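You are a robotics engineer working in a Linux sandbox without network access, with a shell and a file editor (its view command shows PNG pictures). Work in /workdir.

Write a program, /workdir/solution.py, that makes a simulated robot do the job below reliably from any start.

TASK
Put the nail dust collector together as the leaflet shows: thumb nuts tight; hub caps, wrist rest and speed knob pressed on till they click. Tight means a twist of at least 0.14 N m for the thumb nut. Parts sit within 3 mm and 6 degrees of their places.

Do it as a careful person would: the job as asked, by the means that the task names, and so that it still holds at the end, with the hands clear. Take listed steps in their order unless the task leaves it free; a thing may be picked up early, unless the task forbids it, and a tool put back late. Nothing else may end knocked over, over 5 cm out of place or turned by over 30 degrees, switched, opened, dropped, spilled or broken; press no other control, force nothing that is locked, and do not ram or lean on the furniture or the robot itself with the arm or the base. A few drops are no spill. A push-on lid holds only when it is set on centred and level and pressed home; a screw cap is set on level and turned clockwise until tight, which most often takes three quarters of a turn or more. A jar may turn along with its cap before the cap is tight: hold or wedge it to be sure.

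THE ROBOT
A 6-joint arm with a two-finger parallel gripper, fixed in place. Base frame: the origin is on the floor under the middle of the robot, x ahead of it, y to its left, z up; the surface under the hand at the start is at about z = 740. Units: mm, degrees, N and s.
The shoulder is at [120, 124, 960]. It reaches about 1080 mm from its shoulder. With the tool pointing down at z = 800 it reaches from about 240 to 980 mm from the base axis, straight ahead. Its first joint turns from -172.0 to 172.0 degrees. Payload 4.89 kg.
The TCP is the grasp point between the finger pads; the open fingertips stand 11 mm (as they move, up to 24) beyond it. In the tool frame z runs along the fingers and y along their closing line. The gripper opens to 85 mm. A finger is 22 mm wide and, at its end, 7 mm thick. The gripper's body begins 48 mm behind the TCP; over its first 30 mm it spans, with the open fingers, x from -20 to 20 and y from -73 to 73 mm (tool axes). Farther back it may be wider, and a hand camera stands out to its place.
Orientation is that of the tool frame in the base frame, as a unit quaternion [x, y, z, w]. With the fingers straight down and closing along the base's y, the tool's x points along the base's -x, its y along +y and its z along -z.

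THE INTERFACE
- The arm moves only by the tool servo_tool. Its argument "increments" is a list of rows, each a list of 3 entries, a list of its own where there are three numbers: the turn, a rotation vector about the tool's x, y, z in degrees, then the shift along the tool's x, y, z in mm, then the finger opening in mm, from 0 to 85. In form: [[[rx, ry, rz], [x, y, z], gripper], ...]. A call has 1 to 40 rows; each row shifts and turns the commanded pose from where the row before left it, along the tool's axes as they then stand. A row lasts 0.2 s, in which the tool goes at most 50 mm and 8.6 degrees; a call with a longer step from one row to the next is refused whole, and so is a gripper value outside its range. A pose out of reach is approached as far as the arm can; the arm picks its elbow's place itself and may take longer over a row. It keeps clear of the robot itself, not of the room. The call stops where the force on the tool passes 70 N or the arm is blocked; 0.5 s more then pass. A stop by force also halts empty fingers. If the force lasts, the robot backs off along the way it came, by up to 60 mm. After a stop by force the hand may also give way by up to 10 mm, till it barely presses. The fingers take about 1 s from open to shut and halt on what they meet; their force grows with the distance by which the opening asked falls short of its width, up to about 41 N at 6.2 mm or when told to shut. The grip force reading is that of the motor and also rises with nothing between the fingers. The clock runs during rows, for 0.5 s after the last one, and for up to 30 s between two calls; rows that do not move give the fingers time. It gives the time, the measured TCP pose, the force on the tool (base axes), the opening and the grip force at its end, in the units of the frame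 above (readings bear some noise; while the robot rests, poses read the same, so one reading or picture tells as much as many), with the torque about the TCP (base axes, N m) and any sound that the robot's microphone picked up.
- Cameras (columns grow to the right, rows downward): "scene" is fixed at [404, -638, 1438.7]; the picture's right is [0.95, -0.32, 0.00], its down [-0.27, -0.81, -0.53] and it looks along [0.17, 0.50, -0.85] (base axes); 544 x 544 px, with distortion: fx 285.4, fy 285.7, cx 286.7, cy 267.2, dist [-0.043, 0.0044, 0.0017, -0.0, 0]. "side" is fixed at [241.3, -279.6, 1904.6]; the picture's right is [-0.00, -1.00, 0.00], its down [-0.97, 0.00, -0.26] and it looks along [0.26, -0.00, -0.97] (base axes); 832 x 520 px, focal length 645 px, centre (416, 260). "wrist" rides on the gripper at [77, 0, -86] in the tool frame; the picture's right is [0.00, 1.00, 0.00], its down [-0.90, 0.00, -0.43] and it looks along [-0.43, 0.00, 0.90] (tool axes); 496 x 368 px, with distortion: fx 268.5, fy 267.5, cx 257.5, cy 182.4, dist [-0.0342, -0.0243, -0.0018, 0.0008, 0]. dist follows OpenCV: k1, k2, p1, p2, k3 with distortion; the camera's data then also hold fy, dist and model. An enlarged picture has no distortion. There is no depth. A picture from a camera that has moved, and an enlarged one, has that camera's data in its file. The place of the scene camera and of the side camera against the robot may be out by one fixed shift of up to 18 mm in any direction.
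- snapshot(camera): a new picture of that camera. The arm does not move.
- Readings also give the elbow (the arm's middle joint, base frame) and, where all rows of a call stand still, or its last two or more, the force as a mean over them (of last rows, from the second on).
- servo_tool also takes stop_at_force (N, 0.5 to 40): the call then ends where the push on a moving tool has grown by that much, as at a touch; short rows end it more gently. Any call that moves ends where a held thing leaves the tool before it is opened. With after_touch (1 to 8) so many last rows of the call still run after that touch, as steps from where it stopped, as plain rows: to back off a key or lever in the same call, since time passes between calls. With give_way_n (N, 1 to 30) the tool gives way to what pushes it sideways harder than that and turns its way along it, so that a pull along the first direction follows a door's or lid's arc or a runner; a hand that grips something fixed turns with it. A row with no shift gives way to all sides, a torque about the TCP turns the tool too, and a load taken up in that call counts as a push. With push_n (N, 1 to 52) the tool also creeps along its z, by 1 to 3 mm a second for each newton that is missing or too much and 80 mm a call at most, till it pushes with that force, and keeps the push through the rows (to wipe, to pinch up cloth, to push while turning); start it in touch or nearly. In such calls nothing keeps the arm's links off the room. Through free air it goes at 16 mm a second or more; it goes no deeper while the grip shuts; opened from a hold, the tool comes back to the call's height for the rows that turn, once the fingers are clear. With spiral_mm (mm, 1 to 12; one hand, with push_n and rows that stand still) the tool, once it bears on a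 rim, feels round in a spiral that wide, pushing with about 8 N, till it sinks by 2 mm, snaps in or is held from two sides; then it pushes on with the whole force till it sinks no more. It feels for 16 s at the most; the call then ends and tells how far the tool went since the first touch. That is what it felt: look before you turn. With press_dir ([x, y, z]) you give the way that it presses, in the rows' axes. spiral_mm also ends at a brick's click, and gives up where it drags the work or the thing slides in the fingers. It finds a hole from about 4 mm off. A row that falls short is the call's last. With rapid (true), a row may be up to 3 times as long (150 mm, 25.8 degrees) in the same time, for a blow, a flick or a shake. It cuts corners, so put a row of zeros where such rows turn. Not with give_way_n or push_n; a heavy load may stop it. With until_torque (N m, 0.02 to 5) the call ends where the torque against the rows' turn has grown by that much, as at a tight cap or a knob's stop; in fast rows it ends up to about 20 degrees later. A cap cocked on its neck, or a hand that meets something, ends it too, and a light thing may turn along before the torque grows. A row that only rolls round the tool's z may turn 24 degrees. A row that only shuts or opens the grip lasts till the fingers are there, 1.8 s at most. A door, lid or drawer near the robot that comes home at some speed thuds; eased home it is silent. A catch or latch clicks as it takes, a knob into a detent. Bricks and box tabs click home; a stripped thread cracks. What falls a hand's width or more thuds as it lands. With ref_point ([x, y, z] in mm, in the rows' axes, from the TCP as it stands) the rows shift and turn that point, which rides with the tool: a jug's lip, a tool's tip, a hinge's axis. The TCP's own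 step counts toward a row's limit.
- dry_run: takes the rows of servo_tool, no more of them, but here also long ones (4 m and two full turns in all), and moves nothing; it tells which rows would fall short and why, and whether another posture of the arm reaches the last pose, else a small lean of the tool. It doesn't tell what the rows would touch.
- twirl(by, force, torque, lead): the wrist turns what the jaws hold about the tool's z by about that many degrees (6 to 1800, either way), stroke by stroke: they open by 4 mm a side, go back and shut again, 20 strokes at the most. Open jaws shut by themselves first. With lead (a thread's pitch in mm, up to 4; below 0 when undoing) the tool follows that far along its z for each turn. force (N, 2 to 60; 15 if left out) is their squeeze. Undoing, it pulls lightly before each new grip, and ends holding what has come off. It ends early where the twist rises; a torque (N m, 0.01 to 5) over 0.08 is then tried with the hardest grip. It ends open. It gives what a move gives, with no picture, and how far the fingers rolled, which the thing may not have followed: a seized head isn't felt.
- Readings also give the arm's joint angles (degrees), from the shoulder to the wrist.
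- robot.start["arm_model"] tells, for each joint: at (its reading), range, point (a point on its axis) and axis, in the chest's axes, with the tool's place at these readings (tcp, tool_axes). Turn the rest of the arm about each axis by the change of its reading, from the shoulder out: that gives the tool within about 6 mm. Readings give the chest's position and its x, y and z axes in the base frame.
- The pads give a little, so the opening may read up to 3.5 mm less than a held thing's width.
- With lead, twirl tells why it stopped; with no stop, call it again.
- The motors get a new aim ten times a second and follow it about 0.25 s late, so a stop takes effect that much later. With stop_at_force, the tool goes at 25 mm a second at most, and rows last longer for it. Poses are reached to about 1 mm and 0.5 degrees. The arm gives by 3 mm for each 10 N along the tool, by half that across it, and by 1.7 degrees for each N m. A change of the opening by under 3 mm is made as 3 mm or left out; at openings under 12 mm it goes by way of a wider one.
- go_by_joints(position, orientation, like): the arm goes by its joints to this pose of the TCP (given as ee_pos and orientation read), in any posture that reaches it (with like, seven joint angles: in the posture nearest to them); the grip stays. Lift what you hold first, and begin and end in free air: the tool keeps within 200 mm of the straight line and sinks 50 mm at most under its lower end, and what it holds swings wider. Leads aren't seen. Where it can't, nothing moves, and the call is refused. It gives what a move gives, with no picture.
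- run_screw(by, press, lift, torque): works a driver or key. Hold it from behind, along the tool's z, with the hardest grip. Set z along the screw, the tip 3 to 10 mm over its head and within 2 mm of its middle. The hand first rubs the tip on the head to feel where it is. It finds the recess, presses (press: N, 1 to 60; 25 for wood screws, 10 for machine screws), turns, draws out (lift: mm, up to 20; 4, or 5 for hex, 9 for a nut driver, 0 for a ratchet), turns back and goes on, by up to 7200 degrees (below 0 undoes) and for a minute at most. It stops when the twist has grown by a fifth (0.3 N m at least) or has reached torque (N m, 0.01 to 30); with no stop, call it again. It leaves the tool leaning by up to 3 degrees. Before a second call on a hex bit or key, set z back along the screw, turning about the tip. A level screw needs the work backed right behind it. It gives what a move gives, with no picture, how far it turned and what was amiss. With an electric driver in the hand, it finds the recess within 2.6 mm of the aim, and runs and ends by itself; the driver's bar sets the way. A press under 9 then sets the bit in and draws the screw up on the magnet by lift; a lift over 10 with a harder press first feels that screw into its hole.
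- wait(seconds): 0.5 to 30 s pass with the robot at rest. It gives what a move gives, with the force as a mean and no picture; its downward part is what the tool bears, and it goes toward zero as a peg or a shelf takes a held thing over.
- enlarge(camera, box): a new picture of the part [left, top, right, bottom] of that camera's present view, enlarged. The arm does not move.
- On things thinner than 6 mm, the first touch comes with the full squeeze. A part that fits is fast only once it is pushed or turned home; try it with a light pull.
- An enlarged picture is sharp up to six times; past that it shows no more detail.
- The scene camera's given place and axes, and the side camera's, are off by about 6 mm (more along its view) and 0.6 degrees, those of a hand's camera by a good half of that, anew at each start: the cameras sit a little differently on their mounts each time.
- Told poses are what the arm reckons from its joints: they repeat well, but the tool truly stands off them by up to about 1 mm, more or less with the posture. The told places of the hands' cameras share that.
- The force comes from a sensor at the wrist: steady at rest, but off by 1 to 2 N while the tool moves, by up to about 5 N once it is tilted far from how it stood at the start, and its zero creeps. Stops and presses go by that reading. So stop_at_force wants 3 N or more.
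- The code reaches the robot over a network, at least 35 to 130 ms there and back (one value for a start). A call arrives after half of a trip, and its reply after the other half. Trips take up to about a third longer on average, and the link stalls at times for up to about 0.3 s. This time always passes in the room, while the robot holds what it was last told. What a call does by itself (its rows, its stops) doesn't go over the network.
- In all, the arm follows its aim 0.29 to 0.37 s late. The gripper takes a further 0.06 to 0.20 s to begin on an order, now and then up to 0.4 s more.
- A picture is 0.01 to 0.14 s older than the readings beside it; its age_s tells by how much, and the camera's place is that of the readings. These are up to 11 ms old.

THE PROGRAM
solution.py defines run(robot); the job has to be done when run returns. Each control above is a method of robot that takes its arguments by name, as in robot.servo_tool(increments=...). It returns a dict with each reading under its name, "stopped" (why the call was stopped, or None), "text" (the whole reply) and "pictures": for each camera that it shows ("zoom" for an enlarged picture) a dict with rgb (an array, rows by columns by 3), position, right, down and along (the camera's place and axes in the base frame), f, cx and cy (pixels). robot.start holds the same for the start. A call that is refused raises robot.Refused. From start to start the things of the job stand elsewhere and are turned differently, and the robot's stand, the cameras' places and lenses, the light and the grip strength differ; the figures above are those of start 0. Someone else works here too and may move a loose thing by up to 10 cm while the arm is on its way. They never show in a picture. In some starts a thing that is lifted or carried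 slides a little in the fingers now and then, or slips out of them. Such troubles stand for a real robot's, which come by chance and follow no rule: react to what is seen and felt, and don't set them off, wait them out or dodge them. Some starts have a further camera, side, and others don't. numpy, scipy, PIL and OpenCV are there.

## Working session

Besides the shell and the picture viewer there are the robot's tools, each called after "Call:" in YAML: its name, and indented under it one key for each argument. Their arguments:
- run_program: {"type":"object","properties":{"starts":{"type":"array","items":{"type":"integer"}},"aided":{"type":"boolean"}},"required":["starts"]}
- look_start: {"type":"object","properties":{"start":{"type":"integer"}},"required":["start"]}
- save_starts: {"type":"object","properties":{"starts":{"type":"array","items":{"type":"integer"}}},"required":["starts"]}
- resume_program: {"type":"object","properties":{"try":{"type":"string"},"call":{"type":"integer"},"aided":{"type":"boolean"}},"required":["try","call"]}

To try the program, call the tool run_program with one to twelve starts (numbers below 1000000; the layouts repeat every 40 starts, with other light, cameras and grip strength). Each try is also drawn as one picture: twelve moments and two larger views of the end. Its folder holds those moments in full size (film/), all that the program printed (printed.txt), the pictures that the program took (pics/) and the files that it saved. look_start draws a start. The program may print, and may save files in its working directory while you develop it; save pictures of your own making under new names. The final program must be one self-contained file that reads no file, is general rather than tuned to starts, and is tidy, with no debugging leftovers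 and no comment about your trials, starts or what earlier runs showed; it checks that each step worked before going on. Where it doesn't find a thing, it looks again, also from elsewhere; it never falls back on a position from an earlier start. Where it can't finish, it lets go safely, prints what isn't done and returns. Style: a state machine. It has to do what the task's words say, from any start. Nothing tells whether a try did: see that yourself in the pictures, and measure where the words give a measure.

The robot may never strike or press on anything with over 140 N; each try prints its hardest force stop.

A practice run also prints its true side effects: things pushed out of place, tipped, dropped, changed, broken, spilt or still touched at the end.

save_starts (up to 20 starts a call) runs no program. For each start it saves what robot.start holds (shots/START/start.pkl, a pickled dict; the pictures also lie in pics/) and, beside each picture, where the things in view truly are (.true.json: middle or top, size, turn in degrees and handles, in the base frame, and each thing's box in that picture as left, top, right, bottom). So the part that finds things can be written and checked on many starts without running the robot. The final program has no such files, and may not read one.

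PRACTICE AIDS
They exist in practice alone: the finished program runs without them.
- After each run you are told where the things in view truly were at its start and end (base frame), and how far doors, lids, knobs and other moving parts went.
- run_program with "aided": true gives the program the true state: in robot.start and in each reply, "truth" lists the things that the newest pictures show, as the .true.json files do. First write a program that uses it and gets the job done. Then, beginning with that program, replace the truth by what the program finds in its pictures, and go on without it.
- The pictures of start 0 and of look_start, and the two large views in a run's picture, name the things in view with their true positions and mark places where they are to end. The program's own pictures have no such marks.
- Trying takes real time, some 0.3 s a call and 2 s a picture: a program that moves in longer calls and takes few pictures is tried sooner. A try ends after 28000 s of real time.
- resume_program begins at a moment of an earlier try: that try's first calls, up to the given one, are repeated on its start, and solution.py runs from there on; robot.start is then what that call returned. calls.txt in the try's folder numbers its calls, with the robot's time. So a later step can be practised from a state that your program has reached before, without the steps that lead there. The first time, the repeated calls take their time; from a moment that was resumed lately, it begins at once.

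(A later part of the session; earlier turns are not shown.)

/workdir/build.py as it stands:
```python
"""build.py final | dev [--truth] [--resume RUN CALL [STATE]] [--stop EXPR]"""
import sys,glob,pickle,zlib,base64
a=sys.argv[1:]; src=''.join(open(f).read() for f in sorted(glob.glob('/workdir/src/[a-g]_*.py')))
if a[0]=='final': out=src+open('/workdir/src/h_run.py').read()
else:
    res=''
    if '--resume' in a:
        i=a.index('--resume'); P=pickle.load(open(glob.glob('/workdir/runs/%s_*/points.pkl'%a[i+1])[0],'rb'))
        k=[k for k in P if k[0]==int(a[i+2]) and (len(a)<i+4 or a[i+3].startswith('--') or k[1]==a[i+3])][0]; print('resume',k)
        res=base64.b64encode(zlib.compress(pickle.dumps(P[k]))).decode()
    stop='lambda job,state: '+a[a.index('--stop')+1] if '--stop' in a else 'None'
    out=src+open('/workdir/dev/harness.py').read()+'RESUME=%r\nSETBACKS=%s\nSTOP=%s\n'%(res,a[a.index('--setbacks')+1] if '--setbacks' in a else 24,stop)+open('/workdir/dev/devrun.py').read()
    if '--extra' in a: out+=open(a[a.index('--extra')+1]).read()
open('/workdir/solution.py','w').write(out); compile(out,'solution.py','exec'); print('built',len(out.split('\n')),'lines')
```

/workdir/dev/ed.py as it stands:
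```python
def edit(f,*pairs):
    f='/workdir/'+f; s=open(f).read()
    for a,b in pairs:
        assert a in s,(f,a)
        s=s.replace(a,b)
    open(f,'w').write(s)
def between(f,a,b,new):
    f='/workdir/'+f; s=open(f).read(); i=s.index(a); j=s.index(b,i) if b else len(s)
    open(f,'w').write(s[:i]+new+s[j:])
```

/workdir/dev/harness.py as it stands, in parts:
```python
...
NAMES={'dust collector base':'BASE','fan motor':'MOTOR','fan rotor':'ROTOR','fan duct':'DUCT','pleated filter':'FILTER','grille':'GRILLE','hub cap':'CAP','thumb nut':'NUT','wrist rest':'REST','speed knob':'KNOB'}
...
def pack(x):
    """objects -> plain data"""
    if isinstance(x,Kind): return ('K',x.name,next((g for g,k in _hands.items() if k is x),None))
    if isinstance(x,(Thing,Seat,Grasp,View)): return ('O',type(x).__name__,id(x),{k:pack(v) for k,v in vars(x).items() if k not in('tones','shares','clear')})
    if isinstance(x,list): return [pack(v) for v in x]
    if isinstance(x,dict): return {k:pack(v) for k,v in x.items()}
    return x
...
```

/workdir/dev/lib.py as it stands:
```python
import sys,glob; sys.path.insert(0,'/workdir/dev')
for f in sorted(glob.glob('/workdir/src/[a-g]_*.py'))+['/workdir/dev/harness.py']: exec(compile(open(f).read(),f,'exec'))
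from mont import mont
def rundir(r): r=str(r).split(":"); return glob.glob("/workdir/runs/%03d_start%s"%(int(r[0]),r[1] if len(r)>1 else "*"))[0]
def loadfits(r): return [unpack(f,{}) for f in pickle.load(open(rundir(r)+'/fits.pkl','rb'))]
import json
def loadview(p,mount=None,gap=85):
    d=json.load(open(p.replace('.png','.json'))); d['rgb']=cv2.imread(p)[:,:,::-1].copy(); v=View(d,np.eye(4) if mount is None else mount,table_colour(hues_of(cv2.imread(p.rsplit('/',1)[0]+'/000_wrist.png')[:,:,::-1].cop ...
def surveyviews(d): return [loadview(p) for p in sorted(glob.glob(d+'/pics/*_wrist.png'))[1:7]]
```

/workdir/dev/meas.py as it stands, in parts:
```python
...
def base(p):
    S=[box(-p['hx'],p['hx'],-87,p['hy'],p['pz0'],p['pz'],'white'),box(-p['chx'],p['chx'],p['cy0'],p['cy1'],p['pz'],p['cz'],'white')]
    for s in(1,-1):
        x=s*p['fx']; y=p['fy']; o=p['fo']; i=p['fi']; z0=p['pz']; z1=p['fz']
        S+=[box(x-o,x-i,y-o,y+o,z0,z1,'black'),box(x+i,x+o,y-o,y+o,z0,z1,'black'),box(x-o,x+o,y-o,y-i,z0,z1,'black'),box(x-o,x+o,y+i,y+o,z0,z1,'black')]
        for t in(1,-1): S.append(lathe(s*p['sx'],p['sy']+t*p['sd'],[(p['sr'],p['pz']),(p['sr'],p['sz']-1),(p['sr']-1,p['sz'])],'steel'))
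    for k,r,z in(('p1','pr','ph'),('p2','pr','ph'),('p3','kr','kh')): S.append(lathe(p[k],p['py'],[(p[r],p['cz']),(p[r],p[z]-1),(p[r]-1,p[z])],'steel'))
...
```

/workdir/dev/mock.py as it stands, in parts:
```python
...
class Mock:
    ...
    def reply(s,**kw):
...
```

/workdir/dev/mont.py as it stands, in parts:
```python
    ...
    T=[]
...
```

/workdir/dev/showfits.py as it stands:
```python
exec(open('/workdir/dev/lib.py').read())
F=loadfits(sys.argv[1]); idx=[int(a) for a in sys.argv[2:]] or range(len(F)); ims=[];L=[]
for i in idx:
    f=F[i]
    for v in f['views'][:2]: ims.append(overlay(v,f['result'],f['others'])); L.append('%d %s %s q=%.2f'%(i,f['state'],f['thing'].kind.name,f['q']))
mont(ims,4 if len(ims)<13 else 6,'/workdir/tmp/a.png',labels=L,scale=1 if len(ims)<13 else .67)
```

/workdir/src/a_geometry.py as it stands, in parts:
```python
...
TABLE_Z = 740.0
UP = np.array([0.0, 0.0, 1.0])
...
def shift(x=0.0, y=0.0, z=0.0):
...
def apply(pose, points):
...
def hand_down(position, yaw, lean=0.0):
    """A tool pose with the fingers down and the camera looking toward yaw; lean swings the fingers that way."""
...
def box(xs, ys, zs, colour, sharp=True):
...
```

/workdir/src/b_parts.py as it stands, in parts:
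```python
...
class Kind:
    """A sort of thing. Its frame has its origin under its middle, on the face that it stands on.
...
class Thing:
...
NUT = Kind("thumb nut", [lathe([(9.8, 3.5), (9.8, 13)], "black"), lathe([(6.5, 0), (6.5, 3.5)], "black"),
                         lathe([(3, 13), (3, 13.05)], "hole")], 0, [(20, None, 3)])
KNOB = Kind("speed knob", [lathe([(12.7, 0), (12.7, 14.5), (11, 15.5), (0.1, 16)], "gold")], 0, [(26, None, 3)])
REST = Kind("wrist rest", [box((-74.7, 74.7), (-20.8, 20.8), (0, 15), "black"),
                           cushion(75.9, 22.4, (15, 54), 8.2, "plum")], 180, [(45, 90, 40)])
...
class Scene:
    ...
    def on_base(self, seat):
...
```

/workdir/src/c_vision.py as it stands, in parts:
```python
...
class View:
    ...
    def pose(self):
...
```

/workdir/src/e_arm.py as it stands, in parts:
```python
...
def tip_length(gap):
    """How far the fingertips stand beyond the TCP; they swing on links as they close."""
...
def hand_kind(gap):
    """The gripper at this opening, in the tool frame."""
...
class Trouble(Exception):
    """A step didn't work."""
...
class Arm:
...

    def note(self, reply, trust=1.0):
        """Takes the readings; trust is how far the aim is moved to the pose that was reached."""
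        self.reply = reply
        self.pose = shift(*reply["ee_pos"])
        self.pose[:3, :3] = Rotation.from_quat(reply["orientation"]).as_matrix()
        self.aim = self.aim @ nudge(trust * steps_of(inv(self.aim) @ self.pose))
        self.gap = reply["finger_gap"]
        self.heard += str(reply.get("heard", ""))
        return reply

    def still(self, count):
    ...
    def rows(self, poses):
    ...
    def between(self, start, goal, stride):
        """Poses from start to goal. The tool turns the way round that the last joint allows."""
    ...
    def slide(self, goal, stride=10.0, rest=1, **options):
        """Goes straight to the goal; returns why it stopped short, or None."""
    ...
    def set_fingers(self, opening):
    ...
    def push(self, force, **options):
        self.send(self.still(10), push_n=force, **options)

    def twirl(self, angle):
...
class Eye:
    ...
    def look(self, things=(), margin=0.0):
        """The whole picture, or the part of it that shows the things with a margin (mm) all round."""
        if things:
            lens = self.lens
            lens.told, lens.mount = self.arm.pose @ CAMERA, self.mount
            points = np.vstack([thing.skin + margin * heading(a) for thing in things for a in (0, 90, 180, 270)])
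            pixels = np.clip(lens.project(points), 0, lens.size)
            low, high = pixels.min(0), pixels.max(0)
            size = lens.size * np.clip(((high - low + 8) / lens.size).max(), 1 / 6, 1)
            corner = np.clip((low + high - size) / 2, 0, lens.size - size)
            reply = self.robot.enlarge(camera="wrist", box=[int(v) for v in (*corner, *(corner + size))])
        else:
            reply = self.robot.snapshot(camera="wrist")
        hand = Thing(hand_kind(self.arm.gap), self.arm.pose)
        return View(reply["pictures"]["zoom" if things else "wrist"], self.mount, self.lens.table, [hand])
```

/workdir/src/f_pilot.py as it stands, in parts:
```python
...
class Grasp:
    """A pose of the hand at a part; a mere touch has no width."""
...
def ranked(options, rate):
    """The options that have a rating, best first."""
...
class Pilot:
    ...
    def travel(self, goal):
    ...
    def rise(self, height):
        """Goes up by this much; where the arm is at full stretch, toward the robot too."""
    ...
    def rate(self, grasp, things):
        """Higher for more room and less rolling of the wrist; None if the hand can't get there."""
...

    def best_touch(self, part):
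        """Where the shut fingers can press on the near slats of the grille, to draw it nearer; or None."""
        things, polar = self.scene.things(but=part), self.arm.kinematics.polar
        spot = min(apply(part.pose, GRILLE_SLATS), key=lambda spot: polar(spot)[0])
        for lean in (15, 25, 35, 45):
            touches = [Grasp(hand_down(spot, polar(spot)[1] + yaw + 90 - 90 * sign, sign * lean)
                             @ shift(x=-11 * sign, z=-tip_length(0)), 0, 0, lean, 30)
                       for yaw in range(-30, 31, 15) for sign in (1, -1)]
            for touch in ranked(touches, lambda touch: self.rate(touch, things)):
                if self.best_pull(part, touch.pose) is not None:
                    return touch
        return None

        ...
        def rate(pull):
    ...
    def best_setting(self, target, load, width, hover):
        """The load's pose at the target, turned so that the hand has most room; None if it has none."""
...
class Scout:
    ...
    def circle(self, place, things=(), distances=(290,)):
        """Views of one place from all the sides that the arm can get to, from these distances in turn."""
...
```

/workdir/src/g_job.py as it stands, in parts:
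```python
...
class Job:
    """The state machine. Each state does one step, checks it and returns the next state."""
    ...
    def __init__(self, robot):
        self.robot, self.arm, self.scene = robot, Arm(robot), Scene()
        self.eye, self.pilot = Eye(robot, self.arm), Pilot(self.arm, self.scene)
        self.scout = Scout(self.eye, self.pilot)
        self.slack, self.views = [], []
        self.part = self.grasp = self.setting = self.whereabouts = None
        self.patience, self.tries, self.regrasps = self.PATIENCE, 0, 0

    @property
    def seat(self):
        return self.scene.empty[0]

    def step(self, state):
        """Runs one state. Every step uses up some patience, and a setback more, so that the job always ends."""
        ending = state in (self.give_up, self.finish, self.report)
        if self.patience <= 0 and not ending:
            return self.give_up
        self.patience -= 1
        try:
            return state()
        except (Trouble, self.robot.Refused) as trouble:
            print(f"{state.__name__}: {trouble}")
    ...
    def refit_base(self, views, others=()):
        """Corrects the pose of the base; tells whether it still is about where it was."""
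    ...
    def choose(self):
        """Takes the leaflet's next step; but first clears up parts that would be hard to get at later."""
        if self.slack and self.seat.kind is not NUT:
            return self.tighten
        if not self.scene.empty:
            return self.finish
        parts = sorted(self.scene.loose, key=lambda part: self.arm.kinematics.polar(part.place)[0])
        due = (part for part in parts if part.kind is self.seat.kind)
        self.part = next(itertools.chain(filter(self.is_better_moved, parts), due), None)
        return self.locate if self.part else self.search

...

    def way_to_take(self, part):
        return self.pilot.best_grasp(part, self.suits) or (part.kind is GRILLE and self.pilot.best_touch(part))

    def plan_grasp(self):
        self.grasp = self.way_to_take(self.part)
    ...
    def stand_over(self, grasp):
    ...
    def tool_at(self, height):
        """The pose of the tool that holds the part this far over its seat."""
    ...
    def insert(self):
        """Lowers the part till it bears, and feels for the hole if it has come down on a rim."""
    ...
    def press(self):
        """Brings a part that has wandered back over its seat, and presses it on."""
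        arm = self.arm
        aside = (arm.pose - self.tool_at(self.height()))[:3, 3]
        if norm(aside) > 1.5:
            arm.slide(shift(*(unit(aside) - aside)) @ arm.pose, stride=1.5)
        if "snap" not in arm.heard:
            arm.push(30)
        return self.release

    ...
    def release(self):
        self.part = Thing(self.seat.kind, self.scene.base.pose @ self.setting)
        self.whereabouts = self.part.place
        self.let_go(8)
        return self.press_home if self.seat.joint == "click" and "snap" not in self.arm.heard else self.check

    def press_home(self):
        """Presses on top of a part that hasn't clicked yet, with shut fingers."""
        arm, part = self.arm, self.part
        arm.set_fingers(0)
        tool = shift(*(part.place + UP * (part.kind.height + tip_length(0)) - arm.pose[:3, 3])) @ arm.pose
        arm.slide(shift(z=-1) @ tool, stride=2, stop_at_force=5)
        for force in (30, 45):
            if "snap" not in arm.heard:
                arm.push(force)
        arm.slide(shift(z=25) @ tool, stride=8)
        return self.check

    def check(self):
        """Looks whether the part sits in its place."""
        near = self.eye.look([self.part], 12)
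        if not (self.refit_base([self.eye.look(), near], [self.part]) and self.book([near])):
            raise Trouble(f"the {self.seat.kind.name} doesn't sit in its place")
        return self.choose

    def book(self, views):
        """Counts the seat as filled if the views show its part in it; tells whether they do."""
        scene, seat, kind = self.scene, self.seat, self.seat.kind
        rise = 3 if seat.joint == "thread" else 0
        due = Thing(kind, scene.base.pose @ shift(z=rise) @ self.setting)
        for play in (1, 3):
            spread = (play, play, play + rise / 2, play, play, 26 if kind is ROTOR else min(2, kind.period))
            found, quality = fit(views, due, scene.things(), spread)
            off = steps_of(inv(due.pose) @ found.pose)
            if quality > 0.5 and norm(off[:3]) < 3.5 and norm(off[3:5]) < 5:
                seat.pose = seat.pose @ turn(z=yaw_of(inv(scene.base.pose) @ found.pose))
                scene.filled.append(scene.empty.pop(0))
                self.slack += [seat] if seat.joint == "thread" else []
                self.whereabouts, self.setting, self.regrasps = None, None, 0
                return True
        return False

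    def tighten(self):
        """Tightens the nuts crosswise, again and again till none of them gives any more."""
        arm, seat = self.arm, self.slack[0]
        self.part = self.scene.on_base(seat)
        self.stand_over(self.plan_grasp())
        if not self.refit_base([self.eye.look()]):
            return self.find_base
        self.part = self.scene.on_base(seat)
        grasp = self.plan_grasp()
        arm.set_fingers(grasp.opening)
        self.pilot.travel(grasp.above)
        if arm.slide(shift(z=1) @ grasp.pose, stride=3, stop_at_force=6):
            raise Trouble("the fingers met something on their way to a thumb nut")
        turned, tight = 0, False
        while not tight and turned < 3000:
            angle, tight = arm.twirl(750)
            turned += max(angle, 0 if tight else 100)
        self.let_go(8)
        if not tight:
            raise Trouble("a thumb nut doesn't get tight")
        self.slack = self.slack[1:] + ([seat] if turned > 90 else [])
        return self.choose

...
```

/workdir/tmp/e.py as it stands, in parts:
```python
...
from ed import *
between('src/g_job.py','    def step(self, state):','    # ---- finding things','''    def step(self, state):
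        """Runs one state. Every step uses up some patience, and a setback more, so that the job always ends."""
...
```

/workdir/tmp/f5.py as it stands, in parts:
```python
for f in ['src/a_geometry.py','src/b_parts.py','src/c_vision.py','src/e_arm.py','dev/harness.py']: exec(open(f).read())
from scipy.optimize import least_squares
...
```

```bash
cd /workdir; for s in 46 49 53; do echo == $s; awk '/locate speed knob/{p=1} p' runs/017_start$s/log.txt | tail -n +5 | head -22 | cut -c1-200; done
```

```text
== 46
   fit104 speed knob (577.4 -577.2 740.0 yaw 0.0 tilt 0.0) q=0.93 moved [-0.8  0.8 -0.  -0.  -0.   0. ] err [-0.6  0.8 -0. ] yaw 0.0 truetilt 0 0.06s
#356 carry speed knob t=1321 real=1362  
#357 align speed knob t=1324 real=1364  
   fit105 speed knob (629.1 -471.1 814.2 yaw -17.0 tilt 0.4) q=0.96 moved [ 0.1 -0.1  0.1 -0.   0.   0. ] err [-0.9  0.9  0.2] yaw 0.0 truetilt 0 0.09s
   fit106 base (694.8 -383.6 739.9 yaw -91.9 tilt 0.0) q=0.83 moved [-1.   0.8 -0.   0.   0.   0.1] err [-1.2  1.4 -0.1] yaw 0.1 truetilt 0 0.26s
#359 insert speed knob t=1324 real=1366  
   #361 servo_tool {'stop_at_force': 5} z=817.9 F=[0.0, -0.8, -0.6] T=[0.15, 0.02, -0.04] gap=25.7 stop= {'h': 16.5}
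   #362 servo_tool {'stop_at_force': 5} z=803.3 F=[0.2, -0.8, 0.3] T=[0.1, 0.03, -0.04] gap=25.7 stop=row 12: TOUCH {'h': 1.9}
#362 press speed knob t=1330 real=1371 height 1.9 
   #363 servo_tool {'push_n': 30} z=797.7 F=[-2.1, 3.3, 29.2] T=[0.32, 0.11, -0.02] gap=24.7 stop= {'h': -3.7}
#363 release speed knob t=1333 real=1375 height -3.7 
#365 press_home speed knob t=1337 real=1378  
   #367 servo_tool {'stop_at_force': 5} z=809.9 F=[0.1, -1.4, -0.2] T=[0.09, 0.0, -0.06] gap=24.7 stop=row 4: TOUCH {}
   #368 servo_tool {'push_n': 30} z=808.7 F=[-5.7, 5.6, 30.2] T=[0.31, 0.21, -0.08] gap=24.7 stop= {'heard': 'snap'}
#369 check speed knob t=1344 real=1388  
   fit107 base (691.0 -379.4 739.9 yaw -90.9 tilt 0.0) q=0.21 moved [-4.1 -3.9  0.  -0.   0.   1. ] err [-7.   4.6 -6.1] yaw 1.1 truetilt 3 0.31s
   fit108 base (689.1 -380.7 739.9 yaw -93.3 tilt 0.0) q=0.81 moved [-2.7 -5.8 -0.  -0.   0.  -1.4] err [-8.9  3.3 -6.1] yaw -1.3 truetilt 3 0.28s
   fit109 speed knob (623.2 -465.5 773.9 yaw -18.3 tilt 0.1) q=0.09 moved [ 0.2 -0.4  0.   0.   0.   0. ] err [ -9.8   3.5 -12.1] yaw 0.0 truetilt 3 0.02s
   fit110 speed knob (626.4 -470.2 778.7 yaw -18.4 tilt 3.7) q=1.00 moved [ 4.7 -3.9  4.8  1.8 -3.3  0. ] err [-7.1 -1.3 -7.3] yaw 0.0 truetilt 3 0.03s
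check: the speed knob doesn't sit in its place
#371 recover speed knob t=1344 real=1390  
#373 search speed knob t=1348 real=1393  
== 49
   fit103 speed knob (526.2 -296.1 740.0 yaw 0.0 tilt 0.0) q=0.83 moved [-0.  -0.4 -0.  -0.  -0.   0. ] err [ 0.2 -1.1  0. ] yaw 0.0 truetilt 0 0.06s
#344 carry speed knob t=1313 real=1372  
#345 align speed knob t=1317 real=1375  
   fit104 speed knob (623.5 -375.1 813.0 yaw 46.7 tilt 0.3) q=0.88 moved [-0.4  0.3 -0.1 -0.  -0.  -0. ] err [ 0.6 -1.1  0. ] yaw 0.0 truetilt 0 0.04s
   fit105 base (681.7 -284.3 740.0 yaw -88.4 tilt 0.0) q=0.87 moved [-0.5  0.  -0.   0.   0.  -0. ] err [-0.3 -0.3 -0. ] yaw -0.4 truetilt 0 0.37s
#347 insert speed knob t=1317 real=1377  
   #349 servo_tool {'stop_at_force': 5} z=816.5 F=[0.1, -0.5, -1.0] T=[0.06, 0.03, 0.0] gap=25.5 stop= {'h': 15.6}
   #350 servo_tool {'stop_at_force': 5} z=802.6 F=[0.0, -0.6, -0.1] T=[0.05, 0.0, 0.01] gap=25.5 stop=row 12: TOUCH {'h': 1.7}
#350 press speed knob t=1323 real=1382 height 1.7 
   #351 servo_tool {'push_n': 30} z=797.9 F=[-2.0, 3.8, 28.7] T=[0.17, 0.29, 0.0] gap=24.9 stop= {'h': -3.0}
#351 release speed knob t=1326 real=1388 height -3.0 
#353 press_home speed knob t=1330 real=1391  
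   #355 servo_tool {'stop_at_force': 5} z=811.7 F=[0.0, -0.2, -0.6] T=[0.0, 0.01, -0.02] gap=24.9 stop=row 4: TOUCH {}
   #356 servo_tool {'push_n': 30} z=809.3 F=[-6.3, 5.4, 30.0] T=[0.17, 0.13, -0.04] gap=24.9 stop= {'heard': 'snap'}
#357 check speed knob t=1338 real=1402  
   fit106 base (683.8 -283.3 740.0 yaw -86.9 tilt 0.0) q=0.72 moved [-0.9  2.1  0.   0.  -0.   1.4] err [ 1.8 -2.3 -8. ] yaw 1.1 truetilt 4 0.23s
   fit107 speed knob (627.6 -375.0 774.0 yaw 48.1 tilt 0.5) q=0.29 moved [-0.4 -0.3 -0.  -0.2  0.5  0. ] err [  3.6  -3.  -14. ] yaw 0.0 truetilt 4 0.02s
   fit108 speed knob (628.4 -373.4 778.6 yaw 48.0 tilt 4.3) q=0.49 moved [ 1.4  0.1  4.6 -2.   3.8  0. ] err [ 4.6 -0.8 -9.4] yaw 0.0 truetilt 4 0.03s
check: the speed knob doesn't sit in its place
#359 recover speed knob t=1338 real=1403  
#361 search speed knob t=1342 real=1407  
#374 choose wrist rest t=1364 real=1421  
== 53
   fit100 speed knob (556.5 -436.9 740.0 yaw -0.0 tilt 0.0) q=0.90 moved [ 0.2 -0.5  0.  -0.   0.  -0. ] err [ 0.5 -0.9  0. ] yaw 0.0 truetilt 0 0.04s
#374 carry speed knob t=1325 real=1333  
#375 align speed knob t=1328 real=1336  
   fit101 speed knob (715.6 -392.6 813.6 yaw 84.1 tilt 0.4) q=0.76 moved [-1.   0.8  0.  -0.  -0.   0. ] err [ 0.5 -0.6 -0.4] yaw 0.0 truetilt 0 0.04s
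   fit102 speed knob (715.3 -392.6 813.9 yaw 84.2 tilt 0.4) q=1.00 moved [-1.   1.   0.3 -0.  -0.1  0.1] err [ 0.3 -0.7 -0.1] yaw 0.0 truetilt 0 0.05s
   fit103 base (761.6 -295.0 739.9 yaw -80.7 tilt 0.0) q=0.84 moved [-0.2 -0.2 -0.   0.   0.  -0. ] err [-0.4 -1.  -0.1] yaw 0.3 truetilt 0 0.31s
#377 insert speed knob t=1328 real=1338  
   #379 servo_tool {'stop_at_force': 5} z=816.8 F=[0.0, 0.6, 0.1] T=[-0.07, 0.0, 0.0] gap=25.8 stop= {'h': 15.8}
   #380 servo_tool {'stop_at_force': 5} z=803.0 F=[-0.1, 0.7, 0.7] T=[-0.1, -0.01, 0.02] gap=25.8 stop=row 12: TOUCH {'h': 2.0}
#380 press speed knob t=1334 real=1344 height 2.0 
   #381 servo_tool {'push_n': 30} z=797.5 F=[-2.7, 4.4, 29.4] T=[0.17, 0.27, 0.03] gap=24.3 stop= {'h': -3.5}
#381 release speed knob t=1337 real=1349 height -3.5 
#383 press_home speed knob t=1341 real=1352  
   #385 servo_tool {'stop_at_force': 5} z=810.6 F=[-0.3, 0.1, 1.1] T=[-0.03, -0.1, -0.02] gap=24.7 stop=row 4: TOUCH {}
   #386 servo_tool {'push_n': 30} z=809.2 F=[-6.6, 5.6, 29.5] T=[0.16, 0.16, -0.03] gap=24.7 stop= {'heard': 'snap'}
#387 check speed knob t=1348 real=1361  
   fit104 base (761.8 -294.7 739.9 yaw -79.9 tilt 0.0) q=0.66 moved [-0.2  0.3  0.  -0.  -0.   0.8] err [ 1.8 -1.7 -6.1] yaw 1.1 truetilt 3 0.25s
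   fit105 speed knob (717.9 -392.1 773.4 yaw 85.1 tilt 0.2) q=0.40 moved [-0.1 -0.8 -0.5 -0.1 -0.2  0. ] err [  3.9  -2.2 -11.6] yaw 0.0 truetilt 3 0.02s
   fit106 speed knob (718.4 -390.8 776.7 yaw 85.1 tilt 1.9) q=0.57 moved [ 1.3 -1.2  2.9  1.7  0.7  0. ] err [ 4.7 -0.7 -8.3] yaw 0.0 truetilt 3 0.03s
#389 choose wrist rest t=1348 real=1363  
#389 locate wrist rest t=1348 real=1363  
   #390 servo_tool {} z=835.2 F=[-0.4, 0.4, 0.1] T=[-0.04, -0.03, -0.02] gap=0.0 stop=row 3: the held thing left the tool {}
```

```bash
cd /workdir; sed -n '362,371p' runs/017_start46/calls.txt | cut -c1-250; python - <<'E'
exec(open('/workdir/dev/lib.py').read())
P=pickle.load(open('runs/017_start46/points.pkl','rb'))
for k in P:
    if 362<=k[0]<=373: r=P[k]['readings']; print(k,r['ee_pos'],r['finger_gap'],r['contact_force'],P[k]['state']['opening'],P[k]['state']['aim'][:3,3].round(1))
E
```

```text
362 1330.3 s servo_tool
363 1333.1 s servo_tool
364 1335.0 s servo_tool
365 1336.7 s servo_tool
366 1338.0 s servo_tool
367 1339.3 s servo_tool
368 1342.1 s servo_tool
369 1343.8 s servo_tool
370 1343.8 s enlarge
371 1343.9 s snapshot
(362, 'press') [630.5, -470.7, 803.3] 25.7 [0.2, -0.8, 0.3] 16.0 [ 630.5 -470.7  803.3]
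(363, 'release') [630.8, -471.2, 797.7] 24.7 [-2.1, 3.3, 29.2] 16.0 [ 630.8 -471.2  797.7]
(365, 'press_home') [629.6, -470.8, 810.0] 33.6 [0.2, -0.6, -0.6] 34.0 [ 630.5 -471.   821.4]
(369, 'check') [631.7, -469.4, 820.3] 24.7 [0.3, 0.1, -12.1] 0.0 [ 631.2 -469.5  833.7]
(371, 'recover') [631.7, -469.4, 820.3] 24.7 [0.3, 0.1, -12.1] 0.0 [ 631.2 -469.5  833.7]
(373, 'search') [631.7, -469.2, 934.0] 33.1 [0.2, -0.4, -0.8] 32.7 [ 631.5 -469.1  937.7]
```

```bash
cd /workdir; python dev/short.py 17:51 370 | cut -c1-400; python dev/short.py 17:43 26 130 | cut -c1-330; cat tmp/x2.py | head -30
```

```text
 <TOUCH h9.2> <push10  h1.3> |press height 1.3 <push30  h-2.3 snap> |release height -2.3 |check f106B q.97 f107 q.97
#376 wrist rest t=1345 |locate f108 q.99 ERR[0.7 -2.6 -0 y-0.2 t0] |pick f109 q1 ERR[0.2 -2.4 -0 y-0.2 t0] |carry |align f110 q1 ERR[-0.5 -2.2 -0.1 y0.6 t0] f111B q1 |insert <TOUCH h1.3> |press height 1.3 <push30  h0.0 snap> |release height 0.0 < h pop> |check f112B q.99 f113 q1
#395 t=1381 |finish |report
  !! The dust collector is put together.
 |inventory
  !! stock True 15 of 15
#26 fan motor t=46 |locate f2 q.93 |pick f3 q.92 <the held thing left the tool h7.9>
  !! pick: the fan motor slipped out of the fingers |recover |search
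  !! stock True 15 of 15
#49 fan motor t=107 |locate f4 q.91 |pick f5 q.90 |carry |align f6 q.80 f7 q.80 f8 q.80 f9B q.90 |insert <TOUCH h-0.0> |release height -0.0 |check f10B q.91 f11 q.77 ERR[-0.1 1.2 -0.5 y-2.1 t0]
#67 fan motor t=141 |locate f12 q.94 |pick f13 q.89 |carry |align f14 q.31 ERR[-1.1 -0.2 4.6 y-2.9 t0] f15 q.93 mv[1.1 -0.2 -3.6 0.2 0.3 2.7] f16B q.89 |insert <TOUCH h7.8> <push10 spiral it sank and bears again, or is held from two sides h1.2> |release height 1.2 |check f17B q.86 f18 q.91
#86 fan rotor t=177 |locate f19 q.70 |pick f20 q.63 |carry <the held thing left the tool h109.9 thud>
  !! carry: the fan rotor slipped out of the fingers |recover |search
  !! stock True 13 of 13
#108 fan rotor t=222 |locate f21 q.70 |pick f22 q.56 |carry |align f23 q.45 ERR[-0.7 0.5 -1.4 y-4.2 t0] f24 q.55 ERR[-0.8 0.6 -1.6 y-2.9 t0] f25 q.63 f26B q.88 |insert <TOUCH h-1.7> |release height -1.7 |check f27B q.91 f28 q.65
#126 fan rotor t=257 |locate f29 q.67 |pick

def run(robot):
    job=Job(robot); arm,pilot,scene=job.arm,job.pilot,job.scene; polar=arm.kinematics.polar
    def see():
        T=truth_things(robot.snapshot(camera='scene')['truth']); return [t for t in T if t.kind is GRILLE][0],T
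    g,T=see(); scene.loose=[t for t in T if t is not g]; scene.loose.append(g)
    arm.set_fingers(0); pilot.rise(100)
    for xin,N,speed in ((80,4,4),(80,10,4),(80,25,4),(80,10,1.5),(80,4,4),(105,25,4)):
        spot=min(apply(g.pose,[(x,y,3) for x in (-xin,xin) for y in (-20,0,20)]),key=lambda s:polar(s)[0]); touch=None
        for lean in (25,35,45):
            touches=[Grasp(hand_down(spot,polar(spot)[1]+yaw,lean)@shift(x=-11,z=-tip_length(0)),0,0,lean,30) for yaw in (0,15,-15,30,-30)]
            touch=next(iter(ranked(touches,lambda t:pilot.rate(t,scene.things(but=g)))),None)
            if touch: break
        pilot.travel(touch.above)
        arm.slide(shift(z=-3)@touch.pose,stride=3,stop_at_force=4); z0=arm.pose[2,3]-touch.pose[2,3]
        pull=-30*heading(polar(spot)[1])
        st=arm.slide(shift(*pull)@arm.aim,stride=speed,push_n=N,press_dir=(-arm.aim[2,:3]).tolist()); F=arm.reply['contact_force']; z1=arm.pose[2,3]-touch.pose[2,3]
        pilot.rise(40); h,T=see(); d=apply(h.pose@inv(g.pose),spot)-spot
        print('xin',xin,'N',N,'v',speed,'lean',lean,'z %.1f %.1f'%(z0,z1),'F',F,'spot moved %.0f'%norm(d),'r %.0f'%polar(h.place)[0],st or ''); g.pose=h.pose
```

```bash
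cd /workdir; tail -17 runs/017_start51/log.txt | cut -c1-210; grep -c pop runs/01[67]_*/log.txt | grep -v ':0'; grep -h -o "'heard': '[^']*'" runs/01[67]_*/log.txt | sort | uniq -c; python dev/showfits.py 17:51 108 110 113; for s in 41 42 43 44 45 46 47 48 49 50 53; do python dev/short.py 17:$s 340 | grep -a 'wrist rest' | tail -1 | sed 's/.*|insert//' | cut -c1-150; done
```

```text
#385 align wrist rest t=1365 real=1338  
   fit110 wrist rest (554.5 -274.3 862.9 yaw 86.6 tilt 0.2) q=1.00 moved [ 0.1 -0.1 -0.2 -0.   0.1  0.1] err [-0.5 -2.2 -0.1] yaw 0.6 truetilt 0 0.07s
   fit111 base (613.6 -302.3 740.3 yaw -93.4 tilt 0.0) q=1.00 moved [ 0.   0.2  0.  -0.   0.   0.2] err [ 0.6 -1.3  0.3] yaw 0.6 truetilt 0 0.18s
#387 insert wrist rest t=1365 real=1340  
   #389 servo_tool {'stop_at_force': 5} z=851.8 F=[-0.2, -0.3, 0.2] T=[0.03, -0.02, 0.0] gap=44.9 stop= {'h': 17.1}
   #390 servo_tool {'stop_at_force': 5} z=836.0 F=[0.1, -0.3, 1.2] T=[0.06, -0.06, 0.01] gap=44.9 stop=row 14: TOUCH {'h': 1.3}
#390 press wrist rest t=1374 real=1348 height 1.3 
   #391 servo_tool {'push_n': 30} z=834.7 F=[-2.1, 5.1, 28.8] T=[0.21, 0.14, 0.01] gap=44.9 stop= {'heard': 'snap', 'h': 0.0}
#391 release wrist rest t=1376 real=1353 height 0.0 
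   #393 servo_tool {} z=886.7 F=[0.1, 0.2, -0.2] T=[-0.04, 0.02, 0.01] gap=53.2 stop= {'heard': 'pop'}
#393 check wrist rest t=1381 real=1361  
   fit112 base (614.6 -302.2 740.3 yaw -94.0 tilt 0.0) q=0.99 moved [-0.2  1.   0.  -0.  -0.  -0.6] err [-0.4 -1.2  0.3] yaw -0.0 truetilt 0 0.18s
   fit113 wrist rest (555.3 -274.2 774.2 yaw 86.0 tilt 0.8) q=1.00 moved [-1.2  0.1 -0.1 -0.3  0.8  0.1] err [-0.8 -1.8 -0.8] yaw 0.0 truetilt 0 0.04s
#395 choose  t=1381 real=1362  
#395 finish  t=1381 real=1362  
#396 report  t=1384 real=1363  
The dust collector is put together.
runs/017_start51/log.txt:1
      1 'heard': 'pop'
     65 'heard': 'snap'
      1 'heard': 'thud'
 <TOUCH h9.9> <push10  h0.4> |press height 0.4 <push30  h-0.4 snap> |release height -0.4 |check f108B q.91 f109 q.96
 <TOUCH h0.4> |press height 0.4 <push30  h-0.6 snap> |release height -0.6 |check f114B q.86 f115 q.99
 <TOUCH h10.7> <push10  h10.6> <push10 spiral it sank and bears again, or is held from two sides h1.0> |press height 1.0 <push30  h-0.3 snap> |release
 <TOUCH h1.8> |press height 1.8 <push30  h0.5 snap> |release height 0.5 |check f112B q.90 f113 q1
 <TOUCH h10.5> <push10  h0.9> |press height 0.9 <push30  h-0.9 snap> |release height -0.9 |check f111B q.94 f112 q1
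 <TOUCH h10.1> <push10  h1.0> |press height 1.0 <push30  h-0.2 snap> |release height -0.2 |check f117B q.91 f118 q1
 <TOUCH h10.3> <push10  h0.7> |press height 0.7 <push30  h-0.2 snap> |release height -0.2 |check f106B q.94 f107 q1
 <TOUCH h7.3> <push10  h1.6> |press height 1.6 <push30  h0.2 snap> |release height 0.2 |check f114B q.92 f115 q1
 <TOUCH h10.7> <push10  h1.2> |press height 1.2 <push30  h-1.6 snap> |release height -1.6 |check f113B q.88 f114 q1
 <TOUCH h10.5> <push10  h10.1> <push10 spiral it sank and bears again, or is held from two sides h0.3> |press height 0.3 <push30  h-1.5 snap> |release
 <TOUCH h10.8> <push10  h1.0> |press height 1.0 <push30  h-0.9 snap> |release height -0.9 |check f112B q.95 f113 q.97
```

View /workdir/tmp/a.png

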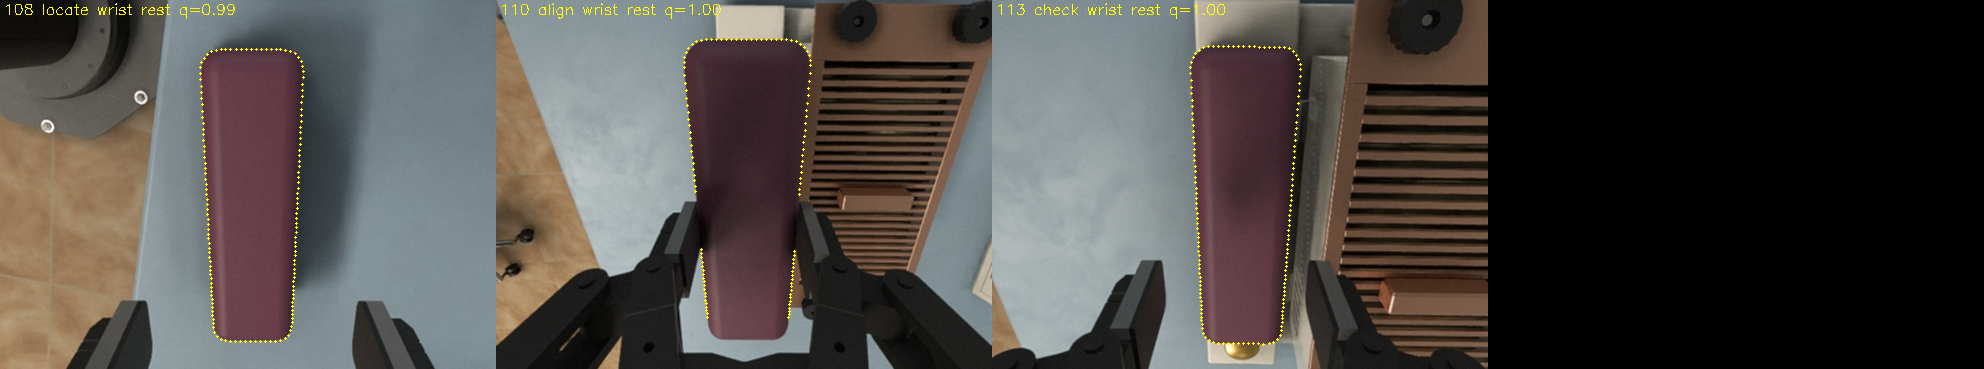

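```bash
cd /workdir; cat > tmp/e1.py <<'E'
import sys; sys.path.insert(0,'/workdir/dev')
from ed import *
edit('src/e_arm.py',
('''        self.send(self.still(10), push_n=force, **options)
''','''        """Pushes along the fingers, then eases off, so that the arm isn't left under strain."""
        self.send(self.still(10), push_n=force, **options)
        self.send(self.still(6), push_n=4)
'''),
('''    def note(self, reply''','''    @property
    def has_clicked(self):
        """Whether a part was heard to snap on, and not to pop off again."""
        return self.heard.rfind("snap") > self.heard.rfind("pop")

    def note(self, reply'''),
('''        hand = Thing(hand_kind(self.arm.gap), self.arm.pose)
''','''        self.arm.heard += str(reply.get("heard", ""))
        hand = Thing(hand_kind(self.arm.gap), self.arm.pose)
'''))
edit('src/f_pilot.py',
('''    def best_touch(self, part):''','''    def best_press(self, part):
        """Where the shut fingers can press on top of the part; or None."""
        things, top = self.scene.things(but=part), part.place + (part.kind.height - tip_length(0) * -1) * UP
        touches = [Grasp(hand_down(top, yaw), 0, 0, 0, 20) for yaw in range(0, 360, 15)]
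        return next(iter(ranked(touches, lambda touch: self.rate(touch, things))), None)

    def best_touch(self, part):'''),('- tip_length(0) * -1)','+ tip_length(0))'))
edit('src/g_job.py',
('''        if self.slack and self.seat.kind is not NUT:
            return self.tighten
''','''        if self.slack and not (self.scene.empty and self.seat.kind is NUT):
            return self.revisit
'''),
('''    def way_to_take(self, part):
''','''    def way_to_take(self, part):
        if self.slack and part.kind is self.slack[0].kind and self.slack[0].joint == "click":
            return self.pilot.best_press(part)
'''),
('''        if "snap" not in arm.heard:
            arm.push(30)
''','''        if not arm.has_clicked:
            arm.push(30)
'''),
('''        return self.press_home if self.seat.joint == "click" and "snap" not in self.arm.heard else self.check
''','''        return self.check
'''),
('''                self.slack += [seat] if seat.joint == "thread" else []
''','''                if seat.joint == "thread" or seat.joint == "click" and not self.arm.has_clicked:
                    self.slack.append(seat)
'''))
between('src/g_job.py','    def press_home(self):','    def check(self):','')
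between('src/g_job.py','    def tighten(self):','        if arm.slide(shift(z=1) @ grasp.pose','''    # ---- making parts fast

    def revisit(self):
        """Goes to a part that is in its place but isn't fast yet."""
        seat = self.slack[0]
        self.part = self.scene.on_base(seat)
        self.stand_over(self.plan_grasp())
        if not self.refit_base([self.eye.look()]):
            return self.find_base
        self.part = self.scene.on_base(seat)
        grasp = self.plan_grasp()
        self.arm.set_fingers(grasp.opening)
        self.pilot.travel(grasp.above)
        return self.tighten if seat.joint == "thread" else self.press_home

    def press_home(self):
        """Presses on top of a part with shut fingers, till it clicks or plainly is home already."""
        arm, touch = self.arm, self.grasp
        arm.heard = ""
        arm.slide(shift(z=-3) @ touch.pose, stride=2, stop_at_force=5)
        for force in (30, 45):
            if not arm.has_clicked:
                arm.push(force)
        height = arm.pose[2, 3] - touch.pose[2, 3]
        arm.slide(touch.above, stride=8)
        if not arm.has_clicked and height > 1.5:
            raise Trouble(f"the {self.part.kind.name} doesn't click")
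        self.slack.pop(0)
        return self.choose

    def tighten(self):
        """Tightens a nut. The nuts take turns crosswise till none of them gives any more."""
        arm, seat, grasp = self.arm, self.slack[0], self.grasp
''')
E
python tmp/e1.py
cat > tmp/drop.py <<'E'

DROPS=[]
def do_drop(job):
    import random
    arm,seat=job.arm,job.seat; kind=arm.load.kind; rng=random.Random(int(abs(arm.pose[0,3]*1000)))
    target=job.pilot.best_setting(job.scene.on_base(seat).pose,arm.load,job.grasp.width,seat.hover); job.setting=inv(job.scene.base.pose)@target
    send=arm.send
    def cut(rows,**o):
        k=int(len(rows)*rng.uniform(.35,.9)); rows=rows[:k]+[[r[0],r[1],job.grasp.width+8] for r in rows[k:k+4]]; load=arm.load; arm.load=None; arm.opening=job.grasp.width+8
        send(rows); job.whereabouts=(arm.pose@load.pose)[:3,3]
    arm.send=cut
    try: job.pilot.travel(job.tool_at(seat.hover))
    finally: del arm.send
    job.setting=None
def drop_and_record(job):
    arm=job.arm; kind=arm.load.kind; spy=job.robot; do_drop(job)
    job.pilot.rise(max(10,TABLE_Z+200-arm.pose[2,3])); arm.set_fingers(85)
    place=np.r_[job.whereabouts[:2],TABLE_Z+20]; n=len(spy.seen); views=job.scout.circle(place)
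    known=job.scene.things(); T=[t for t in spy.seen[n:] if NAMES.get(t['name']) and globals()[NAMES[t['name']]] is kind]
    new=[t for t in T[::-1] if not any(k.kind is kind and norm(apply(k.pose,(0,0,kind.height/2))-t['centre'])<8 for k in known) and not any(norm(np.subtract(d['centre'],t['centre']))<6 for d in DROPS)]
    if not new: print('DROP',kind.name,'from',job.whereabouts.round(),'NOT SEEN'); return
    t=new[0]; DROPS.append(t); c=np.array(t['centre']); ball=Thing(Kind('x',[box(*[(-kind.radius,kind.radius)]*2,(-kind.height/2-3,kind.height/2+3),'hand')],0),shift(*c))
    zoom=job.scout.circle(c,[ball])
    print('DROP',kind.name,'from',(job.whereabouts-(0,0,740)).round(),'on base',apply(inv(job.scene.base.pose),job.whereabouts).round(),'->',apply(inv(job.scene.base.pose),c).round(),'tilt',t['tilt'],'foot',t['foot_top_z'],'went %.0f'%norm(c[:2]-place[:2]))
    pickle.dump(pack(dict(kind=kind,views=views,zoom=zoom,scene=dict(vars(job.scene)),truth=t,place=place,others=list(DROPS[:-1]))),open('drop%d.pkl'%len(DROPS),'wb'))
_carry=Job.carry; _init=Job.__init__; _let=Job.let_go
def init(s,robot):
    _init(s,robot); S=s.scene.empty; s.plan=[(S[i],d) for i,d in PLAN]; s.full=S
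_inv=Job.inventory
def inventory(s):
    r=_inv(s); s.scene.empty=[a for a,d in s.plan]; s.dropping={id(a) for a,d in s.plan if d}; return r
def carry(s):
    if id(s.seat) not in s.dropping: return _carry(s)
    drop_and_record(s); s.scene.empty.pop(0); return s.choose
def let_go(s,spare):
    s.robot.verbose=s.arm.load is not None and s.arm.load.kind in(REST,KNOB); _let(s,spare); s.robot.verbose=False
Job.__init__=init; Job.inventory=inventory; Job.carry=carry; Job.let_go=let_go; Job.is_better_moved=lambda s,p:False
E
(cat tmp/drop.py; echo "PLAN=[(6,0),(7,0),(8,0),(13,0),(14,0),(9,1),(10,1),(11,1),(12,1),(4,1),(5,1)]") > tmp/x3.py; python build.py dev --setbacks 3 --extra tmp/x3.py
```

```text
built 1701 lines
```

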